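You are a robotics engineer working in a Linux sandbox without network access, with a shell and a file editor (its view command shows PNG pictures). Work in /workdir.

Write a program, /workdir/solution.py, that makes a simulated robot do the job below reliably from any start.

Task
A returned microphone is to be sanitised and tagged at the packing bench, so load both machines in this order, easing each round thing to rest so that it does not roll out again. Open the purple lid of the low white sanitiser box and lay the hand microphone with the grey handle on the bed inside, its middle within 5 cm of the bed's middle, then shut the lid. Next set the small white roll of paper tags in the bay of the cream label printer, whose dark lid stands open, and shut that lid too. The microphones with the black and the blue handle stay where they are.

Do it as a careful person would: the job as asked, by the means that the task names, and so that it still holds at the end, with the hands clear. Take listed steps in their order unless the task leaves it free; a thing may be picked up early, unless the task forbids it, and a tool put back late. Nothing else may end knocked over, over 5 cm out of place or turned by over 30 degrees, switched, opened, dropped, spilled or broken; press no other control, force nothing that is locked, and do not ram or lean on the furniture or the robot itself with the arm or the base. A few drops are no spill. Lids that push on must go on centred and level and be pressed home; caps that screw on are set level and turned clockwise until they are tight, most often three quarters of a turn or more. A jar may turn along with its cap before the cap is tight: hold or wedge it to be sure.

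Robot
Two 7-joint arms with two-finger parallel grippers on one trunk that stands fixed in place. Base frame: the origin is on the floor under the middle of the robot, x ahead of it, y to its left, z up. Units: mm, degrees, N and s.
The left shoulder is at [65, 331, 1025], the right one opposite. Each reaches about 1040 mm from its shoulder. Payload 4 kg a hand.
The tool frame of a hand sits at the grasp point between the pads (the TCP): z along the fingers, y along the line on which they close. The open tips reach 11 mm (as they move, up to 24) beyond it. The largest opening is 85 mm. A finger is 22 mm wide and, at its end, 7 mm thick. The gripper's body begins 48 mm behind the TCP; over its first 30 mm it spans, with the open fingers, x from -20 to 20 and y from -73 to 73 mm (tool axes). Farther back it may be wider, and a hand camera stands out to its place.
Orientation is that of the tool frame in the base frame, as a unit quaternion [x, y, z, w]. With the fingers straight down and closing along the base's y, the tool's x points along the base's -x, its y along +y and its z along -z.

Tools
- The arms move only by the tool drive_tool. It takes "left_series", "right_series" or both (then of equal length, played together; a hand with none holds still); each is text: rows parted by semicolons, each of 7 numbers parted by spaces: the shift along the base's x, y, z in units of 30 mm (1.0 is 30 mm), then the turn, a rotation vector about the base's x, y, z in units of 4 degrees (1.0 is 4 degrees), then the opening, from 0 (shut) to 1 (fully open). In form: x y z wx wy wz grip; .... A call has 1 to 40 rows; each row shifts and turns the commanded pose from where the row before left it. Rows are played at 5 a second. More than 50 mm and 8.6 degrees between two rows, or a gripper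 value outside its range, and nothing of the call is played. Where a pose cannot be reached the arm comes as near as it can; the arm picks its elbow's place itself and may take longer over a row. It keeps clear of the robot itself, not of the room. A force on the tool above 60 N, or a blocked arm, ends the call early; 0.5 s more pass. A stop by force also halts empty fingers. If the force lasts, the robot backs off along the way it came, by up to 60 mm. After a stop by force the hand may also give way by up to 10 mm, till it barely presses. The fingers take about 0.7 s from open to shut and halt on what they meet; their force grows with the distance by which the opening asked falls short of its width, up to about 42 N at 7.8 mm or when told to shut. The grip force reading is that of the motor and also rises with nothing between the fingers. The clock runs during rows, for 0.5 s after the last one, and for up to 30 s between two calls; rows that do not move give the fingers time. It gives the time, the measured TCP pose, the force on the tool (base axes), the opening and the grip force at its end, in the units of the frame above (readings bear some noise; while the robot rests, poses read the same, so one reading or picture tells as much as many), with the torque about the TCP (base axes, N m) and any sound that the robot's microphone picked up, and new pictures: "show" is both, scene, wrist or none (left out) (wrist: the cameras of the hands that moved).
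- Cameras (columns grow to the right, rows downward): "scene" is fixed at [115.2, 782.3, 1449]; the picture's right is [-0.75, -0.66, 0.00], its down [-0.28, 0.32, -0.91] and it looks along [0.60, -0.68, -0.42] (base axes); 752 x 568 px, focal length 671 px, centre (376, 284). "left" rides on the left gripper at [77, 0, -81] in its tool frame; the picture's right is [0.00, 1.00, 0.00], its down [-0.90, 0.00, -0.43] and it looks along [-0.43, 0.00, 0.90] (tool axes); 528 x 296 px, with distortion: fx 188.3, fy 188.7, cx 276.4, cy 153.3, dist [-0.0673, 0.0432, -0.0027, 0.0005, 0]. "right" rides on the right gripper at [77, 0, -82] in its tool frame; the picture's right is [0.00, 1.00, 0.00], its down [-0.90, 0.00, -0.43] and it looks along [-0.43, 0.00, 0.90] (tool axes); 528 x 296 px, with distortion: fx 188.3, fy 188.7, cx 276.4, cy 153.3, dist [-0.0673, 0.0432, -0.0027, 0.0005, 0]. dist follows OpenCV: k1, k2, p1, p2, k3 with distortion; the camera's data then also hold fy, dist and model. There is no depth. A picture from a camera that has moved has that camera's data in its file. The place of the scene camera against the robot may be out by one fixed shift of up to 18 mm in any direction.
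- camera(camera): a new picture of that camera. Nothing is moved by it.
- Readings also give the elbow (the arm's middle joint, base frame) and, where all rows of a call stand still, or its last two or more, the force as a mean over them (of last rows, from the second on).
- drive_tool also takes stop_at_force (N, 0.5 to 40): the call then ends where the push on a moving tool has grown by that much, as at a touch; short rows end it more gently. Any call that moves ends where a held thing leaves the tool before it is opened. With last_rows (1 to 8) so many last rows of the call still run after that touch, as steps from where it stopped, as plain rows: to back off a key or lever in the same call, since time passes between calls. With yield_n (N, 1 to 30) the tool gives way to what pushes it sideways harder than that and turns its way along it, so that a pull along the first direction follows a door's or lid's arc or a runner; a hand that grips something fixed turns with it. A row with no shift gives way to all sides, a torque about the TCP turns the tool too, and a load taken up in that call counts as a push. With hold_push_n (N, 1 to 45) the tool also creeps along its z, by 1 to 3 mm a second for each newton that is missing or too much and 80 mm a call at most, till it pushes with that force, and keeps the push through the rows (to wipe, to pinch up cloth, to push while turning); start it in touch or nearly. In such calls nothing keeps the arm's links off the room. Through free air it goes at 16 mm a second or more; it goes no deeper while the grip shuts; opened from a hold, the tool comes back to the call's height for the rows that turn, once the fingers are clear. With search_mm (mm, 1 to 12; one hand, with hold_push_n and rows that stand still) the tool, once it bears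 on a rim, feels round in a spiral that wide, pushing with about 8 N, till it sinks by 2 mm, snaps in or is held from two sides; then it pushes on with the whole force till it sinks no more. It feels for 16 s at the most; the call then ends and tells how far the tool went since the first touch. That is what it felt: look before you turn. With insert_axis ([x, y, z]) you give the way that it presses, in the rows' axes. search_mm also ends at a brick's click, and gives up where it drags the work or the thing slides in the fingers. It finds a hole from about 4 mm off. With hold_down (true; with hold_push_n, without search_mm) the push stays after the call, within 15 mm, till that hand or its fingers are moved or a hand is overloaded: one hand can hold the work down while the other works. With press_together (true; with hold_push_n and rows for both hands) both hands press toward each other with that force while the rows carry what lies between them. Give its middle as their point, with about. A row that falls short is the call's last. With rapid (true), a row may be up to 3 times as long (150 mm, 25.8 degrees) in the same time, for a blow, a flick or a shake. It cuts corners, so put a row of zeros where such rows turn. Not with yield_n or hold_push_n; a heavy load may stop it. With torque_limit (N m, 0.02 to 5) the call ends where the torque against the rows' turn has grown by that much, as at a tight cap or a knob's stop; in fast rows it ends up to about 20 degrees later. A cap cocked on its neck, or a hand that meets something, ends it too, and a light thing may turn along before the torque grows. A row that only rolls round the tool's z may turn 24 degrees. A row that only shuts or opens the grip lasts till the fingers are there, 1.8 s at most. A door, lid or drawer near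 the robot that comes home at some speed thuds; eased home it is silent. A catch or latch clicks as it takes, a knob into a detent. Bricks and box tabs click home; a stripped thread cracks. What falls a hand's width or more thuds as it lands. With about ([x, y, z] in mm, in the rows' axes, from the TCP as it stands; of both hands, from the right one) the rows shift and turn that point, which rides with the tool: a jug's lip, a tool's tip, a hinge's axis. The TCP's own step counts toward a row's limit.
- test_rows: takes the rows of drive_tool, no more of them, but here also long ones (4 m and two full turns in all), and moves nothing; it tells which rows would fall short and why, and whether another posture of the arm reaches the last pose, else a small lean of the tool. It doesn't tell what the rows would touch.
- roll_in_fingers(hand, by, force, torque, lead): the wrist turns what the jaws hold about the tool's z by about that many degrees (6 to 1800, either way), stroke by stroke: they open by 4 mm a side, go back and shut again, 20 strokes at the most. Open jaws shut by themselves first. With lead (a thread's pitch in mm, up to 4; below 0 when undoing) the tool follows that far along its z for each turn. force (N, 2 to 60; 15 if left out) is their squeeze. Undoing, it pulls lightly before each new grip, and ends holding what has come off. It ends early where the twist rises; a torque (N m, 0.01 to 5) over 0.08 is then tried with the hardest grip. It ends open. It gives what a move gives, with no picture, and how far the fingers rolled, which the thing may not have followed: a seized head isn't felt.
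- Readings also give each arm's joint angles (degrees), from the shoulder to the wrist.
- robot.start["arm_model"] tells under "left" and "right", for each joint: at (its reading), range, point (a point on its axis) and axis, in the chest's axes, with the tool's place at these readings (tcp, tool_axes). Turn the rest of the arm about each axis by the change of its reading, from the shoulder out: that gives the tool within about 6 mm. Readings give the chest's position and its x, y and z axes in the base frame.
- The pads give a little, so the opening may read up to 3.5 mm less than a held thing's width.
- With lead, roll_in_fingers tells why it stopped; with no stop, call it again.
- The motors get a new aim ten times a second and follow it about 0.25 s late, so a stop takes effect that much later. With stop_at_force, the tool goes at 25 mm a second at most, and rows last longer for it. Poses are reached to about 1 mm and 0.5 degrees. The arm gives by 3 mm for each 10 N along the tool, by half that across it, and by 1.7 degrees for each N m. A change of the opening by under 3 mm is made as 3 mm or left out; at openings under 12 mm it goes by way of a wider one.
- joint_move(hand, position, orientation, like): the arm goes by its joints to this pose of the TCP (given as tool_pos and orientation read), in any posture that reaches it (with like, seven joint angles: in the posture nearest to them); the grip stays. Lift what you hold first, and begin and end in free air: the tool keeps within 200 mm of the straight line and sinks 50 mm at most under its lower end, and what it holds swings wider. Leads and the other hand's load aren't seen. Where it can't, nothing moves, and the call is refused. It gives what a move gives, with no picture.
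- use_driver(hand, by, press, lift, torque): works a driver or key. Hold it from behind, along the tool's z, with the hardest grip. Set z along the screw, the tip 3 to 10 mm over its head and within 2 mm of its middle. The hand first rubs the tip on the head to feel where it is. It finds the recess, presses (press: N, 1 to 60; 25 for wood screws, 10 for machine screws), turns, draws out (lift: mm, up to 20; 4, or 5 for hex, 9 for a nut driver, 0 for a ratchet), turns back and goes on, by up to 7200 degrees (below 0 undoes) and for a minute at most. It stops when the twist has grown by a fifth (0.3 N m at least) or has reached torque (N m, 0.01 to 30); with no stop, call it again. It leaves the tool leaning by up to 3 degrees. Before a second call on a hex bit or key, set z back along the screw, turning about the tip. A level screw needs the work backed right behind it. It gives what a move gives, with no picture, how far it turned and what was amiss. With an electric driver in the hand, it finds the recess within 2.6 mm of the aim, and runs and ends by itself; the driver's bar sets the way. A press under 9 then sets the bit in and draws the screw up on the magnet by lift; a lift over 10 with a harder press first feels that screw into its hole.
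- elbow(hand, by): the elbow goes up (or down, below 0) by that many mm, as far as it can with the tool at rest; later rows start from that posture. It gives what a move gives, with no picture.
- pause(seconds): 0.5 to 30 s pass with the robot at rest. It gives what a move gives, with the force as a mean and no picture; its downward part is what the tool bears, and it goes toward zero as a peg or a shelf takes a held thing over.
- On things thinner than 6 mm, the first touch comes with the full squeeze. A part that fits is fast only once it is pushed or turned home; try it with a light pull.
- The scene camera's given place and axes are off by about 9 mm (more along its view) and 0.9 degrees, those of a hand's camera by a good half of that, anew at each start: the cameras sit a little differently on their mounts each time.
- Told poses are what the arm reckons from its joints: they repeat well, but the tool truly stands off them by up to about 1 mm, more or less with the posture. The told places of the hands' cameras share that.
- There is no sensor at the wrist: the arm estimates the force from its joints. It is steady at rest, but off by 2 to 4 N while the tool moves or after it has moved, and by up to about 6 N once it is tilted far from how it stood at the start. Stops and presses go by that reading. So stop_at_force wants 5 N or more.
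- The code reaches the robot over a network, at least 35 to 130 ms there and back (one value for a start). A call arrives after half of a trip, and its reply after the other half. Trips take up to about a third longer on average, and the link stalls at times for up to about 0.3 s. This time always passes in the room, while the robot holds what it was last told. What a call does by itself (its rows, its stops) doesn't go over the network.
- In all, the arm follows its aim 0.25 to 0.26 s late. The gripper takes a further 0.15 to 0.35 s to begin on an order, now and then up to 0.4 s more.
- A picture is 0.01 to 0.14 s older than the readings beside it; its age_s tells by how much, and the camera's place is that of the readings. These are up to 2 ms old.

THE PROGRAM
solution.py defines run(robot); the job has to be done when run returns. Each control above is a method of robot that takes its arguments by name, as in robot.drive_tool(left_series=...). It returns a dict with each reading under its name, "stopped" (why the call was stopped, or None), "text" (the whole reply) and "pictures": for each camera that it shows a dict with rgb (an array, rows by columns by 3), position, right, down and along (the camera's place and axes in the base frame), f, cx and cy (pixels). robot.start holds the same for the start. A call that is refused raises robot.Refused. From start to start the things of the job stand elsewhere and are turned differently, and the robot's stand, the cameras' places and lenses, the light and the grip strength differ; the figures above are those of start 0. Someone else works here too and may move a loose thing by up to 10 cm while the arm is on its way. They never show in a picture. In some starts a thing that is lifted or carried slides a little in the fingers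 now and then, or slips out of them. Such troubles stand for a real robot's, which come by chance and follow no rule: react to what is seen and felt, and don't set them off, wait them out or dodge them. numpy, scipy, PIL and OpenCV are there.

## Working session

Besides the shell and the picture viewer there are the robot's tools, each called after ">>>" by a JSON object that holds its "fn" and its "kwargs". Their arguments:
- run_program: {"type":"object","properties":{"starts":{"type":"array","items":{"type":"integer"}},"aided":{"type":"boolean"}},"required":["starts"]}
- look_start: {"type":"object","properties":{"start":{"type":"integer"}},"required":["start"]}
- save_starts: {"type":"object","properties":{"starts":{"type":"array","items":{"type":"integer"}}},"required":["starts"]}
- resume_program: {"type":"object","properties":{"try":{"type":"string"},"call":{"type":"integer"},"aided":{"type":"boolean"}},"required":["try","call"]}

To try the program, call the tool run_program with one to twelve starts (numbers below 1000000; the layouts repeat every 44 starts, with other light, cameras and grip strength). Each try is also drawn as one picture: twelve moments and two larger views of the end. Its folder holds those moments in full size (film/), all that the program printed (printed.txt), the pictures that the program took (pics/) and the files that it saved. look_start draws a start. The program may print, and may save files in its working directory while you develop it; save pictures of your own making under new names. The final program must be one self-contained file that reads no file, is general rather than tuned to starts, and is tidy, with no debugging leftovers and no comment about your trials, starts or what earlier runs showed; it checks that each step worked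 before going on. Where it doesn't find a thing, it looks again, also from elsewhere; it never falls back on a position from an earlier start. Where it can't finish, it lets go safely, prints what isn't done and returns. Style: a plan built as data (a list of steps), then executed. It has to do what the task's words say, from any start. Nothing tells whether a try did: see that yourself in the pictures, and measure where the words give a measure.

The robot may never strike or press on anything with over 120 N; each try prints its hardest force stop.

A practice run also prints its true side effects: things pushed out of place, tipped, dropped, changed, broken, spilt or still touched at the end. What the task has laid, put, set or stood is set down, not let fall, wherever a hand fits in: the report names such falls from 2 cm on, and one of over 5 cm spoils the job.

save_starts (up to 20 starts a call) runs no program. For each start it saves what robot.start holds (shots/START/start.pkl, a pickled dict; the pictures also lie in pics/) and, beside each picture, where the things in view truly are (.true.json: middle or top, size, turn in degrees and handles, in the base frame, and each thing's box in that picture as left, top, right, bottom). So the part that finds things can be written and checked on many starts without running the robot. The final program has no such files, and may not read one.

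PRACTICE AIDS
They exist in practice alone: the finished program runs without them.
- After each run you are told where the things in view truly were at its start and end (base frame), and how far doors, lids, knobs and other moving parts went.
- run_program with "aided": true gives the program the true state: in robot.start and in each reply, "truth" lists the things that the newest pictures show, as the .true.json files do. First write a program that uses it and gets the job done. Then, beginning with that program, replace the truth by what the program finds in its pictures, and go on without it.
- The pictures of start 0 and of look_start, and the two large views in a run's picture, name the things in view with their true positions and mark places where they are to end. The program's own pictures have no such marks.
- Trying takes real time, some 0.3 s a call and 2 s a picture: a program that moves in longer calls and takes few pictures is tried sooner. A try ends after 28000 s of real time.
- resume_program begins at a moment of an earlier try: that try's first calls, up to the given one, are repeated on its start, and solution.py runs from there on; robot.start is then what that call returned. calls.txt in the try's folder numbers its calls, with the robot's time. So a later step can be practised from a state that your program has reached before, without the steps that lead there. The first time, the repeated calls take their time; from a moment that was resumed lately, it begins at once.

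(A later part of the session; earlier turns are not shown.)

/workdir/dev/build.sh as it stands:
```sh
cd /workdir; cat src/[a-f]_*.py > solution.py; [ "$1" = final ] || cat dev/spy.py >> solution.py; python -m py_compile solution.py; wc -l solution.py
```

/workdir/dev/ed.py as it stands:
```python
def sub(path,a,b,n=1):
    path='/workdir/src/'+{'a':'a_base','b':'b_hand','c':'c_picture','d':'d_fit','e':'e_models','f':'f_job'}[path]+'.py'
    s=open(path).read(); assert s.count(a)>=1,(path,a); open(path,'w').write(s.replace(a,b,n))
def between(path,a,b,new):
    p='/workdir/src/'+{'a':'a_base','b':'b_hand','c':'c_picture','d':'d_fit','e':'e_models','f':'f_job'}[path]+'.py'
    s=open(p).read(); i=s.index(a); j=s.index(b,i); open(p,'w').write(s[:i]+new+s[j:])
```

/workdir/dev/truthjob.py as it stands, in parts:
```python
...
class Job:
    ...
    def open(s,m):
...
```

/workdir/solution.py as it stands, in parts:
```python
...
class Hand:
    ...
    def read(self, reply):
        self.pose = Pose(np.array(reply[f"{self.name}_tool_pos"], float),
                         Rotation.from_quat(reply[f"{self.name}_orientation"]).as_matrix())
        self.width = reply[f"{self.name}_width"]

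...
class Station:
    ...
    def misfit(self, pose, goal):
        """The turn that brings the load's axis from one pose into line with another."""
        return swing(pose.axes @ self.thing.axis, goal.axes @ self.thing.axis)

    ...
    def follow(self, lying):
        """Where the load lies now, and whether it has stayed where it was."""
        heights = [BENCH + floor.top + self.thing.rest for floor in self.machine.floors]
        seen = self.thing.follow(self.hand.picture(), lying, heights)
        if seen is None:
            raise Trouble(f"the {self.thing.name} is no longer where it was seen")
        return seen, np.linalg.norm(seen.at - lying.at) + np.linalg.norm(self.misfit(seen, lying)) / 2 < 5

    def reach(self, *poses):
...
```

>>> {"fn": "run_program", "kwargs": {"starts": [124,137,90,144,157,166], "aided": true}}

```text
start 124: the program ran to its end; ended at 359 s after 180 calls; force stops 0; side effects: none; picture: runs/030_start124/film.png
truly, at the start (base frame, mm): microphone sanitiser lid middle [911.0, -331.0, 966.0], turned to -0.0 degrees (shut 0.0, open 100.0); hand microphone middle [749.0, -150.0, 902.0], turned -133.0 degrees; tag roll middle [381.0, -433.0, 895.0], turned 74.0 degrees; label printer roll bay top [544.0, -728.0, 942.0], turned -135.0 degrees; label printer lid middle [605.0, -789.0, 992.0], turned to 100.0 degrees (shut 0.0, open 100.0); hand microphone middle [651.0, -42.0, 902.0], turned -125.0 degrees; battery pack middle [495.0, -212.0, 890.0], turned -135.0 degrees; battery pack middle [417.0, -290.0, 890.0], turned -125.0 degrees; hand microphone middle [708.0, -84.0, 902.0], turned -130.0 degrees; field recorder record key middle [510.0, -375.0, 917.0], slid to -0.0 (shut 0.0, open 3.0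); field recorder  switch middle [551.0, -324.0, 919.0], turned to -7.0 degrees (shut -7.0, open 7.0); field recorder battery lid middle [604.0, -430.0, 936.0], turned to -0.0 degrees (shut 0.0, open 100.0); field recorder middle [585.0, -414.0, 904.0], turned -131.0 degrees; label printer power switch middle [498.0, -605.0, 944.0], turned to -7.0 degrees (shut -7.0, open 7.0); uncrimped badge middle [170.0, -552.0, 883.0], turned -135.0 degrees; label printer print key middle [438.0, -651.0, 942.0], slid to -0.0 (shut 0.0, open 3.0)
truly, at the end (base frame, mm): microphone sanitiser lid middle [911.0, -332.0, 966.0], turned to -0.0 degrees (shut 0.0, open 100.0); microphone sanitiser bed top [912.0, -332.0, 920.0], turned -135.0 degrees; label printer roll bay top [545.0, -728.0, 942.0], turned -135.0 degrees; label printer lid middle [542.0, -726.0, 971.0], turned to -0.0 degrees (shut 0.0, open 100.0); battery pack middle [417.0, -290.0, 890.0], turned -125.0 degrees; field recorder  switch middle [551.0, -324.0, 919.0], turned to -7.0 degrees (shut -7.0, open 7.0); battery pack middle [495.0, -212.0, 890.0], turned -135.0 degrees; field recorder record key middle [510.0, -375.0, 917.0], slid to -0.0 (shut 0.0, open 3.0); field recorder battery lid middle [604.0, -430.0, 936.0], turned to -0.0 degrees (shut 0.0, open 100.0); field recorder middle [585.0, -414.0, 904.0], turned -131.0 degrees; hand microphone middle [651.0, -42.0, 902.0], turned -125.0 degrees; hand microphone middle [708.0, -84.0, 902.0], turned -130.0 degrees; label printer power switch middle [499.0, -605.0, 944.0], turned to -7.0 degrees (shut -7.0, open 7.0)
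truly, parts that move: microphone sanitiser lid turns from 0 (shut) to 100 (open) degrees: -0 at the start, -0 to 96.8 on the way, -0 at the end; label printer lid turns from 0 (shut) to 100 (open) degrees: 100 at the start, -0 to 100 on the way, -0 at the end; field recorder record key slides from 0 (shut) to 3 (open) mm: -0 at the start, -0 to -0 on the way, -0 at the end; field recorder  switch turns from -7 (shut) to 7 (open) degrees: -7 at the start, -7 to -7 on the way, -7 at the end; field recorder battery lid turns from 0 (shut) to 100 (open) degrees: -0 at the start, -0 to -0 on the way, -0 at the end; label printer power switch turns from -7 (shut) to 7 (open) degrees: -7 at the start, -7 to -7 on the way, -7 at the end; label printer print key slides from 0 (shut) to 3 (open) mm: -0 at the start, -0 to -0 on the way, -0 at the end; microphone sanitiser start key slides from 0 (shut) to 3 (open) mm: -0 at the start, -0 to -0 on the way, -0 at the end
Could not lay the grey microphone on the bed: INJECTED at -213 -3 108.
Could not set the tag roll in the bay: it slipped out of the right hand.
Both machines are loaded and shut.

start 137: the program ran to its end; ended at 630 s after 299 calls; force stops 0; side effects: none; picture: runs/030_start137/film.png
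truly, at the start (base frame, mm): microphone sanitiser lid middle [367.0, 876.0, 966.0], turned to -0.0 degrees (shut 0.0, open 100.0); hand microphone middle [227.0, 686.0, 902.0], turned -44.0 degrees; tag roll middle [430.0, 346.0, 895.0], turned 34.0 degrees; label printer roll bay top [764.0, 509.0, 942.0], turned -45.0 degrees; label printer lid middle [825.0, 570.0, 992.0], turned to 100.0 degrees (shut 0.0, open 100.0); field recorder record key middle [410.0, 474.0, 917.0], slid to -0.0 (shut 0.0, open 3.0); field recorder  switch middle [360.0, 516.0, 919.0], turned to -7.0 degrees (shut -7.0, open 7.0); field recorder battery lid middle [465.0, 568.0, 936.0], turned to -0.0 degrees (shut 0.0, open 100.0); battery pack middle [325.0, 382.0, 890.0], turned -35.0 degrees; field recorder middle [449.0, 550.0, 904.0], turned -41.0 degrees; battery pack middle [247.0, 460.0, 890.0], turned -45.0 degrees; label printer power switch middle [640.0, 463.0, 944.0], turned to -7.0 degrees (shut -7.0, open 7.0); uncrimped badge middle [587.0, 134.0, 883.0], turned -45.0 degrees; label printer print key middle [686.0, 403.0, 942.0], slid to -0.0 (shut 0.0, open 3.0); microphone sanitiser start key middle [336.0, 746.0, 922.0], slid to -0.0 (shut 0.0, open 3.0); uncrimped badge middle [636.0, 85.0, 883.0], turned -45.0 degrees
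truly, at the end (base frame, mm): microphone sanitiser lid middle [367.0, 876.0, 966.0], turned to -0.0 degrees (shut 0.0, open 100.0); label printer roll bay top [764.0, 509.0, 942.0], turned -45.0 degrees; label printer lid middle [762.0, 507.0, 971.0], turned to -0.0 degrees (shut 0.0, open 100.0); battery pack middle [325.0, 382.0, 890.0], turned -35.0 degrees; field recorder record key middle [410.0, 475.0, 917.0], slid to -0.0 (shut 0.0, open 3.0); uncrimped badge middle [587.0, 134.0, 883.0], turned -45.0 degrees; field recorder  switch middle [360.0, 516.0, 919.0], turned to -7.0 degrees (shut -7.0, open 7.0); label printer power switch middle [640.0, 463.0, 944.0], turned to -7.0 degrees (shut -7.0, open 7.0); label printer print key middle [686.0, 403.0, 942.0], slid to -0.0 (shut 0.0, open 3.0); battery pack middle [247.0, 460.0, 890.0], turned -45.0 degrees; field recorder battery lid middle [465.0, 568.0, 936.0], turned to -0.0 degrees (shut 0.0, open 100.0); field recorder middle [449.0, 550.0, 904.0], turned -41.0 degrees; uncrimped badge middle [636.0, 85.0, 883.0], turned -45.0 degrees; badge press lever middle [833.0, 239.0, 1120.0], turned to -42.0 degrees (shut -42.0, open 0.0)
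truly, parts that move: microphone sanitiser lid turns from 0 (shut) to 100 (open) degrees: -0 at the start, -0 to 97.6 on the way, -0 at the end; label printer lid turns from 0 (shut) to 100 (open) degrees: 100 at the start, -0 to 100 on the way, -0 at the end; field recorder record key slides from 0 (shut) to 3 (open) mm: -0 at the start, -0 to -0 on the way, -0 at the end; field recorder  switch turns from -7 (shut) to 7 (open) degrees: -7 at the start, -7 to -7 on the way, -7 at the end; field recorder battery lid turns from 0 (shut) to 100 (open) degrees: -0 at the start, -0 to -0 on the way, -0 at the end; label printer power switch turns from -7 (shut) to 7 (open) degrees: -7 at the start, -7 to -7 on the way, -7 at the end; label printer print key slides from 0 (shut) to 3 (open) mm: -0 at the start, -0 to -0 on the way, -0 at the end; microphone sanitiser start key slides from 0 (shut) to 3 (open) mm: -0 at the start, -0 to -0 on the way, -0 at the end
Could not lay the grey microphone on the bed: the grey microphone is no longer where it was seen.
Could not lay the grey microphone on the bed: INJECTED at -166 -16 104.
Could not set the tag roll in the bay: INJECTED at -221 38 125.
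Both machines are loaded and shut.

start 90: the program ran to its end; ended at 358 s after 189 calls; force stops 0; side effects: none; picture: runs/030_start90/film.png
truly, at the start (base frame, mm): microphone sanitiser lid middle [879.0, 410.0, 966.0], turned to -0.0 degrees (shut 0.0, open 100.0); hand microphone middle [676.0, 392.0, 902.0], turned -94.0 degrees; tag roll middle [615.0, -39.0, 895.0], turned -178.0 degrees; label printer roll bay top [900.0, -130.0, 942.0], turned -90.0 degrees; label printer lid middle [986.0, -130.0, 992.0], turned to 100.0 degrees (shut 0.0, open 100.0); battery pack middle [500.0, 90.0, 890.0], turned -80.0 degrees; uncrimped badge middle [510.0, -270.0, 883.0], turned -90.0 degrees; battery pack middle [500.0, 200.0, 890.0], turned -90.0 degrees; field recorder record key middle [626.0, 95.0, 917.0], slid to -0.0 (shut 0.0, open 3.0); uncrimped badge middle [510.0, -340.0, 883.0], turned -90.0 degrees; hand microphone middle [490.0, 431.0, 902.0], turned -80.0 degrees; field recorder  switch middle [619.0, 160.0, 919.0], turned to -7.0 degrees (shut -7.0, open 7.0)
truly, at the end (base frame, mm): microphone sanitiser lid middle [879.0, 410.0, 966.0], turned to -0.0 degrees (shut 0.0, open 100.0); tag roll middle [900.0, -131.0, 957.0], turned -178.0 degrees; label printer roll bay top [900.0, -130.0, 942.0], turned -90.0 degrees; label printer lid middle [897.0, -130.0, 971.0], turned to -0.0 degrees (shut 0.0, open 100.0); battery pack middle [500.0, 200.0, 890.0], turned -90.0 degrees; uncrimped badge middle [510.0, -270.0, 883.0], turned -90.0 degrees; uncrimped badge middle [510.0, -340.0, 883.0], turned -90.0 degrees; hand microphone middle [490.0, 431.0, 902.0], turned -80.0 degrees; field recorder  switch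 middle [619.0, 160.0, 919.0], turned to -7.0 degrees (shut -7.0, open 7.0); battery pack middle [500.0, 90.0, 890.0], turned -80.0 degrees; uncrimped badge middle [510.0, -410.0, 883.0], turned -90.0 degrees; badge press lever middle [758.0, -370.0, 1120.0], turned to -42.0 degrees (shut -42.0, open 0.0); hand microphone middle [560.0, 441.0, 902.0], turned -85.0 degrees; field recorder record key middle [626.0, 95.0, 917.0], slid to -0.0 (shut 0.0, open 3.0); field recorder battery lid middle [731.0, 123.0, 936.0], turned to -0.0 degrees (shut 0.0, open 100.0); field recorder middle [707.0, 121.0, 904.0], turned -86.0 degrees
truly, parts that move: microphone sanitiser lid turns from 0 (shut) to 100 (open) degrees: -0 at the start, -0 to 96.9 on the way, -0 at the end; label printer lid turns from 0 (shut) to 100 (open) degrees: 100 at the start, -0 to 100 on the way, -0 at the end; field recorder record key slides from 0 (shut) to 3 (open) mm: -0 at the start, -0 to -0 on the way, -0 at the end; field recorder  switch turns from -7 (shut) to 7 (open) degrees: -7 at the start, -7 to -7 on the way, -7 at the end; field recorder battery lid turns from 0 (shut) to 100 (open) degrees: -0 at the start, -0 to -0 on the way, -0 at the end; badge press lever turns from -42 (shut) to 0 (open) degrees: -42 at the start, -42 to -42 on the way, -42 at the end; microphone sanitiser start key slides from 0 (shut) to 3 (open) mm: -0 at the start, -0 to -0 on the way, -0 at the end; microphone sanitiser power switch turns from -7 (shut) to 7 (open) degrees: -7 at the start, -7 to -7 on the way, -7 at the end
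Could not lay the grey microphone on the bed: INJECTED at -116 -15 106.
Could not set the tag roll in the bay: INJECTED at -249 46 125.
Both machines are loaded and shut.

start 144: the program ran to its end; ended at 419 s after 209 calls; force stops 0; side effects: none; picture: runs/030_start144/film.png
truly, at the start (base frame, mm): microphone sanitiser lid middle [879.0, 460.0, 966.0], turned to -0.0 degrees (shut 0.0, open 100.0); hand microphone middle [630.0, 501.0, 902.0], turned -90.0 degrees; tag roll middle [523.0, -110.0, 895.0], turned -14.0 degrees; label printer roll bay top [900.0, -80.0, 942.0], turned -90.0 degrees; label printer lid middle [986.0, -80.0, 992.0], turned to 100.0 degrees (shut 0.0, open 100.0); battery pack middle [500.0, 140.0, 890.0], turned -80.0 degrees; uncrimped badge middle [510.0, -220.0, 883.0], turned -90.0 degrees; field recorder record key middle [626.0, 145.0, 917.0], slid to -0.0 (shut 0.0, open 3.0); uncrimped badge middle [510.0, -290.0, 883.0], turned -90.0 degrees; battery pack middle [500.0, 250.0, 890.0], turned -90.0 degrees; field recorder  switch middle [619.0, 210.0, 919.0], turned to -7.0 degrees (shut -7.0, open 7.0); label printer print key middle [770.0, -100.0, 942.0], slid to -0.0 (shut 0.0, open 3.0); label printer power switch middle [780.0, -25.0, 944.0], turned to -7.0 degrees (shut -7.0, open 7.0); badge press lever middle [758.0, -320.0, 1120.0], turned to -42.0 degrees (shut -42.0, open 0.0); field recorder battery lid middle [731.0, 173.0, 936.0], turned to -0.0 degrees (shut 0.0, open 100.0); field recorder middle [707.0, 171.0, 904.0], turned -86.0 degrees
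truly, at the end (base frame, mm): microphone sanitiser lid middle [879.0, 460.0, 966.0], turned to -0.0 degrees (shut 0.0, open 100.0); tag roll middle [899.0, -79.0, 957.0], turned -10.0 degrees; label printer roll bay top [900.0, -81.0, 942.0], turned -90.0 degrees; label printer lid middle [897.0, -81.0, 971.0], turned to -0.0 degrees (shut 0.0, open 100.0); battery pack middle [500.0, 250.0, 890.0], turned -90.0 degrees; uncrimped badge middle [510.0, -220.0, 883.0], turned -90.0 degrees; uncrimped badge middle [510.0, -290.0, 883.0], turned -90.0 degrees; battery pack middle [500.0, 140.0, 890.0], turned -80.0 degrees; field recorder  switch middle [619.0, 210.0, 919.0], turned to -7.0 degrees (shut -7.0, open 7.0); uncrimped badge middle [510.0, -360.0, 883.0], turned -90.0 degrees; badge press lever middle [758.0, -320.0, 1120.0], turned to -42.0 degrees (shut -42.0, open 0.0); field recorder record key middle [626.0, 145.0, 917.0], slid to -0.0 (shut 0.0, open 3.0); hand microphone middle [490.0, 481.0, 902.0], turned -80.0 degrees; hand microphone middle [560.0, 491.0, 902.0], turned -85.0 degrees; field recorder middle [707.0, 171.0, 904.0], turned -86.0 degrees; field recorder battery lid middle [731.0, 173.0, 936.0], turned to -0.0 degrees (shut 0.0, open 100.0)
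truly, parts that move: microphone sanitiser lid turns from 0 (shut) to 100 (open) degrees: -0 at the start, -0 to 97.1 on the way, -0 at the end; label printer lid turns from 0 (shut) to 100 (open) degrees: 100 at the start, -0 to 100 on the way, -0 at the end; field recorder record key slides from 0 (shut) to 3 (open) mm: -0 at the start, -0 to -0 on the way, -0 at the end; field recorder  switch turns from -7 (shut) to 7 (open) degrees: -7 at the start, -7 to -7 on the way, -7 at the end; label printer print key slides from 0 (shut) to 3 (open) mm: -0 at the start, -0 to -0 on the way, -0 at the end; label printer power switch turns from -7 (shut) to 7 (open) degrees: -7 at the start, -7 to -7 on the way, -7 at the end; badge press lever turns from -42 (shut) to 0 (open) degrees: -42 at the start, -42 to -42 on the way, -42 at the end; field recorder battery lid turns from 0 (shut) to 100 (open) degrees: -0 at the start, -0 to -0 on the way, -0 at the end
Could not lay the grey microphone on the bed: the grey microphone is no longer where it was seen.
Could not lay the grey microphone on the bed: INJECTED at -129 -15 107.
Could not set the tag roll in the bay: INJECTED at -193 -8 125.
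Both machines are loaded and shut.

start 157: the program ran to its end; ended at 381 s after 191 calls; force stops 0; side effects: none; picture: runs/030_start157/film.png
truly, at the start (base frame, mm): microphone sanitiser lid middle [911.0, -331.0, 966.0], turned to -0.0 degrees (shut 0.0, open 100.0); hand microphone middle [720.0, -209.0, 902.0], turned 26.0 degrees; tag roll middle [293.0, -557.0, 895.0], turned 178.0 degrees; label printer roll bay top [544.0, -728.0, 942.0], turned -135.0 degrees; label printer lid middle [605.0, -789.0, 992.0], turned to 100.0 degrees (shut 0.0, open 100.0); field recorder record key middle [510.0, -375.0, 917.0], slid to -0.0 (shut 0.0, open 3.0); battery pack middle [417.0, -290.0, 890.0], turned -125.0 degrees; hand microphone middle [651.0, -42.0, 902.0], turned -125.0 degrees; label printer power switch middle [498.0, -605.0, 944.0], turned to -7.0 degrees (shut -7.0, open 7.0); battery pack middle [495.0, -212.0, 890.0], turned -135.0 degrees; field recorder  switch middle [551.0, -324.0, 919.0], turned to -7.0 degrees (shut -7.0, open 7.0); label printer print key middle [438.0, -651.0, 942.0], slid to -0.0 (shut 0.0, open 3.0); field recorder battery lid middle [604.0, -430.0, 936.0], turned to -0.0 degrees (shut 0.0, open 100.0); field recorder middle [585.0, -414.0, 904.0], turned -131.0 degrees; hand microphone middle [708.0, -84.0, 902.0], turned -130.0 degrees; uncrimped badge middle [170.0, -552.0, 883.0], turned -135.0 degrees
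truly, at the end (base frame, mm): microphone sanitiser lid middle [911.0, -331.0, 966.0], turned to -0.0 degrees (shut 0.0, open 100.0); microphone sanitiser bed top [912.0, -332.0, 920.0], turned -135.0 degrees; label printer roll bay top [545.0, -728.0, 942.0], turned -135.0 degrees; label printer lid middle [542.0, -726.0, 971.0], turned to -0.0 degrees (shut 0.0, open 100.0); battery pack middle [417.0, -290.0, 890.0], turned -125.0 degrees; field recorder  switch middle [551.0, -324.0, 919.0], turned to -7.0 degrees (shut -7.0, open 7.0); battery pack middle [495.0, -212.0, 890.0], turned -135.0 degrees; field recorder record key middle [510.0, -375.0, 917.0], slid to -0.0 (shut 0.0, open 3.0); field recorder battery lid middle [604.0, -430.0, 936.0], turned to -0.0 degrees (shut 0.0, open 100.0); field recorder middle [585.0, -414.0, 904.0], turned -131.0 degrees; hand microphone middle [651.0, -42.0, 902.0], turned -125.0 degrees; hand microphone middle [708.0, -84.0, 902.0], turned -130.0 degrees; label printer power switch middle [499.0, -605.0, 944.0], turned to -7.0 degrees (shut -7.0, open 7.0)
truly, parts that move: microphone sanitiser lid turns from 0 (shut) to 100 (open) degrees: -0 at the start, -0 to 98 on the way, -0 at the end; label printer lid turns from 0 (shut) to 100 (open) degrees: 100 at the start, -0 to 100 on the way, -0 at the end; field recorder record key slides from 0 (shut) to 3 (open) mm: -0 at the start, -0 to -0 on the way, -0 at the end; label printer power switch turns from -7 (shut) to 7 (open) degrees: -7 at the start, -7 to -7 on the way, -7 at the end; field recorder  switch turns from -7 (shut) to 7 (open) degrees: -7 at the start, -7 to -7 on the way, -7 at the end; label printer print key slides from 0 (shut) to 3 (open) mm: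 -0 at the start, -0 to -0 on the way, -0 at the end; field recorder battery lid turns from 0 (shut) to 100 (open) degrees: -0 at the start, -0 to -0 on the way, -0 at the end; badge press lever turns from -42 (shut) to 0 (open) degrees: -42 at the start, -42 to -42 on the way, -42 at the end
Could not lay the grey microphone on the bed: INJECTED at -158 -10 107.
Could not set the tag roll in the bay: INJECTED at -117 -0 125.
Both machines are loaded and shut.

start 166: the program ran to its end; ended at 479 s after 271 calls; force stops 0; side effects: hand microphone was let fall 4 cm into its place; picture: runs/030_start166/film.png
truly, at the start (base frame, mm): microphone sanitiser lid middle [911.0, -331.0, 966.0], turned to -0.0 degrees (shut 0.0, open 100.0); hand microphone middle [639.0, -213.0, 902.0], turned 128.0 degrees; tag roll middle [270.0, -472.0, 895.0], turned -29.0 degrees; label printer roll bay top [545.0, -728.0, 942.0], turned -135.0 degrees; label printer lid middle [606.0, -789.0, 992.0], turned to 100.0 degrees (shut 0.0, open 100.0); label printer power switch middle [499.0, -604.0, 944.0], turned to -7.0 degrees (shut -7.0, open 7.0); label printer print key middle [439.0, -650.0, 942.0], slid to -0.0 (shut 0.0, open 3.0); field recorder record key middle [510.0, -375.0, 917.0], slid to -0.0 (shut 0.0, open 3.0); badge press lever middle [275.0, -798.0, 1120.0], turned to -42.0 degrees (shut -42.0, open 0.0); hand microphone middle [651.0, -41.0, 902.0], turned -125.0 degrees; field recorder battery lid middle [604.0, -430.0, 936.0], turned to -0.0 degrees (shut 0.0, open 100.0); battery pack middle [495.0, -212.0, 890.0], turned -135.0 degrees; field recorder middle [586.0, -414.0, 904.0], turned -131.0 degrees; field recorder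  switch middle [551.0, -324.0, 919.0], turned to -7.0 degrees (shut -7.0, open 7.0); label printer middle [481.0, -664.0, 914.0], turned -135.0 degrees; battery pack middle [417.0, -290.0, 890.0], turned -125.0 degrees
truly, at the end (base frame, mm): microphone sanitiser lid middle [912.0, -331.0, 966.0], turned to -0.0 degrees (shut 0.0, open 100.0); microphone sanitiser bed top [912.0, -332.0, 920.0], turned -135.0 degrees; label printer roll bay top [545.0, -728.0, 942.0], turned -135.0 degrees; label printer lid middle [543.0, -726.0, 971.0], turned to -0.0 degrees (shut 0.0, open 100.0); battery pack middle [417.0, -290.0, 890.0], turned -125.0 degrees; field recorder  switch middle [551.0, -324.0, 919.0], turned to -7.0 degrees (shut -7.0, open 7.0); battery pack middle [495.0, -212.0, 890.0], turned -135.0 degrees; field recorder record key middle [510.0, -375.0, 917.0], slid to -0.0 (shut 0.0, open 3.0); field recorder battery lid middle [604.0, -430.0, 936.0], turned to -0.0 degrees (shut 0.0, open 100.0); field recorder middle [586.0, -414.0, 904.0], turned -131.0 degrees; hand microphone middle [651.0, -41.0, 902.0], turned -125.0 degrees; hand microphone middle [708.0, -84.0, 902.0], turned -130.0 degrees; label printer power switch middle [499.0, -604.0, 944.0], turned to -7.0 degrees (shut -7.0, open 7.0)
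truly, parts that move: microphone sanitiser lid turns from 0 (shut) to 100 (open) degrees: -0 at the start, -0 to 96.6 on the way, -0 at the end; label printer lid turns from 0 (shut) to 100 (open) degrees: 100 at the start, -0 to 100 on the way, -0 at the end; label printer power switch turns from -7 (shut) to 7 (open) degrees: -7 at the start, -7 to -7 on the way, -7 at the end; label printer print key slides from 0 (shut) to 3 (open) mm: -0 at the start, -0 to -0 on the way, -0 at the end; field recorder record key slides from 0 (shut) to 3 (open) mm: -0 at the start, -0 to -0 on the way, -0 at the end; badge press lever turns from -42 (shut) to 0 (open) degrees: -42 at the start, -42 to -42 on the way, -42 at the end; field recorder battery lid turns from 0 (shut) to 100 (open) degrees: -0 at the start, -0 to -0 on the way, -0 at the end; field recorder  switch turns from -7 (shut) to 7 (open) degrees: -7 at the start, -7 to -7 on the way, -7 at the end
Could not lay the grey microphone on the bed: INJECTED at -101 -11 107.
Could not set the tag roll in the bay: INJECTED at -91 -0 125.
Could not set the tag roll in the bay: the tag roll does not lie still.
Could not set the tag roll in the bay: the tag roll does not lie still.
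Both machines are loaded and shut.
```

```bash
cd /workdir; awk '/INJECTED at -91/{f=1} f' runs/030_start166/log.txt | grep -v " pic \|withdraw" | cut -c1-175 | head -75
```

```text
Could not set the tag roll in the bay: INJECTED at -91 -0 125.
#119 t248 rd open_lid.look p 437.0 -619.5 1064.7 F -0 -2 -1 w 85.0 0 j -36 -2 -5 127 60 12 -68 el 45 -326 1445  
   measure printer 1.17 580.1 -762.5 -44.9 101.0 ERR 0.1 0.5 0.1 1.0 cpu 1.2
#122 t253 rd right_load.search p 272.9 -456.7 1129.5 F -0 -1 -0 w 85.0 0 j -14 -27 1 115 13 70 -32 el -126 -289 1400  
   sight None true [([516.0, -701.0, 963.0], -127.0, 0)] T0 cpu 2.1 | 0.47(503 -382 892) 0.38(589 -373 901) 0.34(548 -328 893) 0.34(495 -410 897)
#125 t258 rd right_load.search p 470.5 -653.7 1066.1 F -1 -3 -1 w 85.0 0 j -19 10 20 100 0 41 -7 el 130 -360 1439  
   sight at 516.9 -701.1 957.0 yaw -45 tilt 0 ERR 0.7 0.6 -6.0 yaw 0 true tilt 0 T0 cpu 0.9 | 0.95(517 -701 957) 0.38(491 -585 895) 0.31(296 -835 895) 0.28(776 -560 895)
#128 t263 rd load.search p 273.5 -456.8 1129.1 F -0 -1 -1 w 85.0 0 j -13 -27 2 115 14 70 -32 el -125 -293 1401  
   sight None true [([516.0, -701.0, 963.0], -127.0, 0)] T0 cpu 1.9 | 0.40(243 -339 904) 0.39(396 -579 914) 0.37(500 -384 895) 0.32(398 -579 898)
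#131 t269 rd load.search p 470.3 -654.0 1066.1 F 2 -1 1 w 85.0 0 j -18 10 21 100 -0 41 -6 el 130 -359 1439  
   sight at 516.7 -701.0 957.0 yaw -45 tilt 0 ERR 0.5 0.5 -6.0 yaw 0 true tilt 0 T0 cpu 0.8 | 0.95(517 -701 957) 0.50(747 -524 895) 0.40(490 -586 895) 0.33(288 -841 885)
   grip hold -4.0 -0.7 15.4 w 61.5+19.0 at -88 -1 77 take lean 26 hd 10 cost 2.7 put lean 26 hd 0 cost 2.7 cpu 0.1
#134 t272 rd load.bring.take p 451.4 -643.7 1091.0 F -0 -1 -1 w 85.0 0 j -24 8 19 96 -7 51 11 el 113 -360 1441  
#135 t273 rd load.bring.take p 486.6 -680.2 1041.7 F -1 0 1 w 81.2 0 j -28 17 18 94 -13 45 16 el 168 -392 1427  
   follow 0.92 1.00 1.00 moved 0.9 at 516.0 -700.4 957.0 yaw -45 tilt 0 ERR -0.5 0.4 -6.0 yaw 0 true tilt 0
#138 t278 rd bring.take.reach p 512.7 -698.0 973.0 F 0 -0 1 w 81.2 0 j -30 25 16 96 -17 36 20 el 212 -423 1406  
   follow 0.83 1.00 1.00 moved 5.9 at 516.2 -700.7 962.9 yaw -45 tilt 1 ERR -0.1 0.3 -0.1 yaw 0 true tilt 0
#141 t281 rd load.bring.take p 486.0 -679.3 1040.4 F -0 -1 0 w 81.2 0 j -28 17 18 94 -13 44 16 el 166 -392 1427  
#142 t282 rd load.bring.take p 485.9 -678.9 1045.4 F 0 -2 1 w 81.2 0 j -27 16 18 94 -12 44 16 el 163 -390 1428  
   follow 0.90 1.00 1.00 moved 5.9 at 516.3 -700.3 957.0 yaw -45 tilt 0 ERR -0.3 0.7 -6.0 yaw 0 true tilt 0
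#145 t284 rd load.bring.take p 485.9 -679.5 1040.3 F -0 0 2 w 81.2 0 j -28 17 18 94 -13 44 16 el 167 -392 1427  
   follow 0.90 1.00 1.00 moved 0.4 at 516.0 -700.4 957.0 yaw -45 tilt 0 ERR -0.5 0.4 -6.0 yaw 0 true tilt 0
#148 t288 rd bring.take.reach p 513.2 -698.7 973.1 F -0 0 0 w 81.2 0 j -30 25 15 96 -17 36 20 el 212 -424 1406  
   follow 0.80 1.00 1.00 moved 6.3 at 516.5 -701.0 963.3 yaw -45 tilt 1 ERR 0.4 0.3 0.3 yaw 0 true tilt 0
#151 t292 rd load.bring.take p 485.8 -679.7 1040.9 F -0 -2 0 w 81.2 0 j -28 17 18 94 -13 44 16 el 166 -392 1427  
#152 t292 rd load.bring.take p 485.6 -679.4 1045.6 F -1 0 -1 w 81.2 0 j -27 16 18 94 -12 44 16 el 163 -390 1428  
   follow 0.98 1.00 1.00 moved 6.3 at 516.0 -700.3 957.0 yaw -45 tilt 0 ERR -0.5 0.5 -6.0 yaw 0 true tilt 0
#155 t294 rd load.bring.take p 485.9 -680.0 1040.3 F -1 1 1 w 81.2 0 j -28 17 18 94 -13 44 16 el 166 -393 1427  
   follow 0.90 1.00 1.00 moved 0.1 at 516.1 -700.2 957.0 yaw -45 tilt 0 ERR -0.5 0.7 -6.0 yaw 0 true tilt 0
#158 t299 rd bring.take.reach p 512.7 -698.3 972.4 F -2 -1 2 w 81.2 0 j -30 25 15 96 -17 35 20 el 211 -424 1406  
   follow 0.81 1.00 1.00 moved 6.4 at 516.3 -701.1 963.4 yaw -45 tilt 1 ERR 0.3 0.2 0.4 yaw 0 true tilt 0
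#161 t302 rd load.bring.take p 485.0 -680.2 1040.3 F -1 -2 -1 w 81.2 0 j -28 17 17 94 -13 44 16 el 165 -393 1427  
Could not set the tag roll in the bay: the tag roll does not lie still.
#167 t314 rd open_lid.look p 437.1 -619.1 1064.8 F -2 -2 -2 w 85.0 0 j -38 -2 -7 127 62 11 -71 el 45 -325 1445  
   measure printer 1.26 579.8 -762.6 -44.9 100.4 ERR -0.2 0.4 0.1 0.4 cpu 1.2
#170 t319 rd right_load.search p 272.8 -456.9 1130.0 F -0 -1 -1 w 85.0 0 j -14 -27 1 115 13 70 -32 el -126 -289 1400  
   sight None true [([516.0, -701.0, 963.0], -127.0, 0)] T0 cpu 2.2 | 0.43(400 -574 928) 0.39(542 -331 899) 0.39(512 -373 895) 0.35(410 -593 900)
#173 t325 rd right_load.search p 469.3 -653.5 1065.9 F 0 -1 -1 w 85.0 0 j -19 10 20 100 0 41 -7 el 128 -360 1439  
   sight at 517.5 -701.1 957.0 yaw -45 tilt 0 ERR 1.2 1.0 -6.0 yaw 0 true tilt 0 T0 cpu 0.9 | 0.91(518 -701 957) 0.34(773 -581 895) 0.33(507 -603 891) 0.29(295 -835 895)
#176 t330 rd load.search p 272.1 -456.9 1129.3 F 0 -3 1 w 85.0 0 j -13 -27 1 115 14 70 -32 el -128 -291 1399  
   sight None true [([516.0, -701.0, 963.0], -127.0, 0)] T0 cpu 2.0 | 0.39(512 -374 895) 0.38(593 -368 895) 0.38(505 -390 898) 0.37(178 -404 895)
#179 t335 rd load.search p 470.0 -653.4 1066.4 F -1 -1 -1 w 85.0 0 j -18 10 21 100 0 41 -7 el 129 -359 1439  
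   sight at 516.8 -701.1 957.0 yaw -45 tilt 0 ERR 0.6 0.5 -6.0 yaw 0 true tilt 0 T0 cpu 1.0 | 0.95(517 -701 957) 0.36(490 -614 959) 0.36(776 -579 892) 0.31(296 -835 895)
   grip hold -4.0 0.7 15.4 w 61.5+19.0 at -88 -1 77 take lean 26 hd -10 cost 2.9 put lean 26 hd 0 cost 2.7 cpu 0.1
#182 t339 rd load.bring.take p 460.0 -635.6 1091.4 F 0 -1 0 w 85.0 0 j -12 9 23 94 7 52 -24 el 128 -351 1440  
#183 t340 rd load.bring.take p 495.6 -671.4 1040.7 F -1 -1 1 w 81.2 0 j -16 18 22 93 2 45 -20 el 186 -374 1424  
   follow 0.87 1.00 1.00 moved 1.3 at 515.9 -700.2 957.0 yaw -45 tilt 0 ERR -0.6 0.4 -6.0 yaw 0 true tilt 0
#186 t345 rd bring.take.reach p 513.5 -696.9 973.4 F 0 -2 -1 w 81.2 0 j -20 26 20 95 -1 36 -17 el 231 -399 1403  
   follow 0.81 1.00 1.00 moved 6.3 at 516.0 -700.9 963.3 yaw -45 tilt 1 ERR -0.1 0.0 0.3 yaw 0 true tilt 0
#189 t348 rd load.bring.take p 494.3 -669.5 1041.1 F -1 -2 -1 w 81.2 0 j -16 18 22 93 2 45 -20 el 184 -372 1425  
#190 t349 rd load.bring.take p 494.2 -668.7 1046.5 F -1 -1 0 w 81.2 0 j -15 17 23 93 4 46 -21 el 183 -369 1425  
   follow 0.88 1.00 1.00 moved 6.3 at 516.0 -700.4 957.0 yaw -45 tilt 0 ERR -0.4 0.5 -6.0 yaw 0 true tilt 0
#193 t350 rd load.bring.take p 494.4 -669.5 1040.9 F -2 -1 0 w 81.2 0 j -16 18 22 93 2 45 -20 el 185 -373 1424  
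   follow 0.83 1.00 1.00 moved 0.2 at 515.9 -700.2 957.0 yaw -45 tilt 0 ERR -0.6 0.5 -6.0 yaw 0 true tilt 0
#196 t355 rd bring.take.reach p 512.6 -696.8 973.0 F -0 -1 0 w 81.2 0 j -21 26 20 95 -2 36 -17 el 231 -400 1403  
   follow 0.78 1.00 1.00 moved 6.3 at 515.9 -700.9 963.2 yaw -45 tilt 1 ERR -0.2 -0.0 0.2 yaw 0 true tilt 0
#199 t358 rd load.bring.take p 494.2 -668.7 1040.2 F -2 -1 0 w 81.2 0 j -16 18 22 93 2 45 -20 el 184 -372 1425  
#200 t359 rd load.bring.take p 494.0 -668.5 1046.1 F 1 -1 -0 w 81.2 0 j -15 18 23 93 4 46 -22 el 183 -369 1425  
   follow 0.92 1.00 1.00 moved 6.2 at 515.9 -700.4 957.0 yaw -45 tilt 0 ERR -0.5 0.4 -6.0 yaw 0 true tilt 0
#203 t361 rd load.bring.take p 494.3 -668.7 1040.5 F -0 -1 -0 w 81.2 0 j -16 18 22 93 2 45 -20 el 185 -372 1424  
   follow 0.96 1.00 1.00 moved 0.1 at 515.9 -700.5 957.0 yaw -45 tilt 0 ERR -0.4 0.3 -6.0 yaw 0 true tilt 0
#206 t366 rd bring.take.reach p 513.3 -696.7 972.2 F 0 -1 -1 w 81.2 0 j -20 26 20 95 -2 36 -17 el 232 -400 1403  
   follow 0.79 1.00 1.00 moved 6.2 at 516.1 -700.8 963.2 yaw -45 tilt 1 ERR -0.1 0.2 0.2 yaw 0 true tilt 0
#209 t369 rd load.bring.take p 493.8 -668.9 1039.9 F 0 -2 -0 w 81.2 0 j -16 18 22 93 2 45 -20 el 184 -372 1425  
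Could not set the tag roll in the bay: the tag roll does not lie still.
#215 t380 rd open_lid.look p 437.3 -619.6 1065.5 F -1 -2 -1 w 85.0 0 j -37 -2 -6 127 59 12 -68 el 45 -326 1445  
   measure printer 1.28 579.6 -762.5 -44.9 99.9 ERR -0.4 0.5 0.1 -0.1 cpu 1.3
#218 t385 rd right_load.search p 272.8 -456.7 1129.5 F 0 -1 -1 w 85.0 0 j -14 -27 1 115 14 70 -32 el -126 -289 1400  
   sight None true [([516.0, -701.0, 963.0], -127.0, 0)] T0 cpu 2.1 | 0.39(502 -385 895) 0.34(410 -593 895) 0.31(396 -577 895) 0.31(598 -369 894)
#221 t391 rd right_load.search p 469.8 -653.3 1066.2 F -0 -1 -0 w 85.0 0 j -19 10 20 100 1 41 -8 el 129 -360 1439  
   sight at 516.6 -701.2 957.0 yaw -45 tilt 0 ERR 0.5 0.3 -6.0 yaw 0 true tilt 0 T0 cpu 0.9 | 0.94(517 -701 957) 0.38(491 -585 895) 0.27(296 -835 895) 0.21(488 -619 957)
#224 t395 rd load.search p 272.3 -457.5 1128.9 F -0 -1 -0 w 85.0 0 j -13 -27 1 115 14 70 -33 el -127 -292 1400  
   sight None true [([516.0, -701.0, 963.0], -127.0, 0)] T0 cpu 2.1 | 0.43(511 -374 895) 0.40(521 -361 895) 0.39(395 -577 895) 0.37(508 -386 892)
#227 t402 rd load.search p 469.7 -652.9 1066.4 F -1 -2 -1 w 85.0 0 j -18 10 21 100 0 41 -7 el 129 -358 1439  
   sight at 516.8 -701.1 957.0 yaw -45 tilt 0 ERR 0.6 0.5 -6.0 yaw 0 true tilt 0 T0 cpu 1.0 | 0.95(517 -701 957) 0.41(490 -586 895) 0.33(772 -581 895) 0.27(296 -835 895)
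```

```bash
cd /workdir; python - <<'E'
exec(open('dev/ed.py').read())
sub('f','''        return seen, np.linalg.norm(seen.at - lying.at) + np.linalg.norm(self.misfit(seen, lying)) / 2 < 5
''','''        shift = (seen.at - lying.at) * [1, 1, 0.5]  # one picture tells its height less well
        return seen, np.linalg.norm(shift) + np.linalg.norm(self.misfit(seen, lying)) / 2 < 6
''')
E
sh dev/build.sh final; awk 'length>120' solution.py; python -m pyflakes solution.py 2>&1 | head; python - <<'E'
import ast,re
s=open('/workdir/solution.py').read(); t=ast.parse(s)
names=set()
for n in ast.walk(t):
    if isinstance(n,(ast.FunctionDef,ast.ClassDef)): names.add(n.name)
    elif isinstance(n,ast.Name) and isinstance(n.ctx,ast.Store): names.add(n.id)
    elif isinstance(n,ast.alias): names.add(n.asname or n.name)
    elif isinstance(n,ast.arg): names.add(n.arg)
    elif isinstance(n,ast.Attribute) and isinstance(n.ctx,ast.Store): names.add(n.attr)
print([n for n in names if len(re.findall(r'\b'+re.escape(n)+r'\b',s))<2])
E
cp solution.py dev/final_v2.py; rm -rf src_v3; cp -r src src_v3; cat dev/check.py
```

```text
1118 solution.py
python3.13: No module named pyflakes
['run']
# independent look at unaided tries: the loads against the true bed / bay places
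from v import *
import json
from PIL import Image
STANDS={'A':((880,410),(900,-130),0),'B':((880,460),(900,-80),0),'C':((912,-332),(545,-728),-45),'D':((877,-368),(509,-764),-45),'E':((368,877),(764,509),45)}
def stand(n):
    n%=44
    for k,l in dict(B=(6,12,13,19,22,28,31,37,38),C=(3,25,34,36),D=(4,17,20,29,32,42),E=(5,8)).items():
        if n in l: return STANDS[k]
    return STANDS['A']
def load(f):
    d=json.load(open(f[:-3]+'json')); d['rgb']=np.array(Image.open(f).convert('RGB'))
    R=np.array([d['right'],d['down'],d['along']]).T; T=R@np.array([[0,1,0],[-.9026,0,-.4305],[-.4305,0,.9026]])
    return Picture(d,Pose(np.array(d['position'])-T@CAMERA_AT,T),85,np.zeros(6))
ims=[]
for r in sorted(glob.glob('/workdir/runs/'+sys.argv[1]+'*')):
    n=int(r.split('start')[-1]); bed,bay,yaw=stand(n)
    P=[load(f) for f in sorted(glob.glob(r+'/pics/*.png')) if '000_' not in f]
    row=[]; txt=[]
    for T,xy,z,yaws,dist in (MICROPHONE,bed,40,(90,-90),50),(ROLL,bay,62,(0,),36):
        c=np.array([*xy,BENCH+z+T.rest]); F=upright(*xy,BENCH,yaw)
        aimed=[p for p in P if np.linalg.norm(np.cross(unit(F.place([-55,0,55])-p.eye.at),p.eye.axes[:,2]))<.07]
        pl=grid(F,(-60,61),(-60,61),[z+T.rest],T.yaws,6); seen=[]
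        for p in aimed[-5:]:
            q=T.sight(p,pl)
            if q is not None: seen.append((p,q))
        p,q=seen[-1]; txt.append(f"{T.name} {np.linalg.norm((q.at-c)[:2]):.0f} mm off (view {aimed.index(p)-len(aimed)})")
        for p in seen[0][0],aimed[-1]:
            im=img(p,1); a=np.radians(np.arange(0,360,10)); dots(im,p.pixels(c+dist*np.c_[np.cos(a),np.sin(a),0*a]),1)
            u,v=p.pixels(c).astype(int); im=np.pad(im,((200,200),(200,200),(0,0)))[200+v-60:200+v+60,200+u-100:200+u+100].copy()
            cv2.putText(im,str(n),(2,12),0,.4,(255,255,0),1); row.append(im)
    print(n,*txt,sep='; '); ims+=row
mont(ims,8,'m.png')
```

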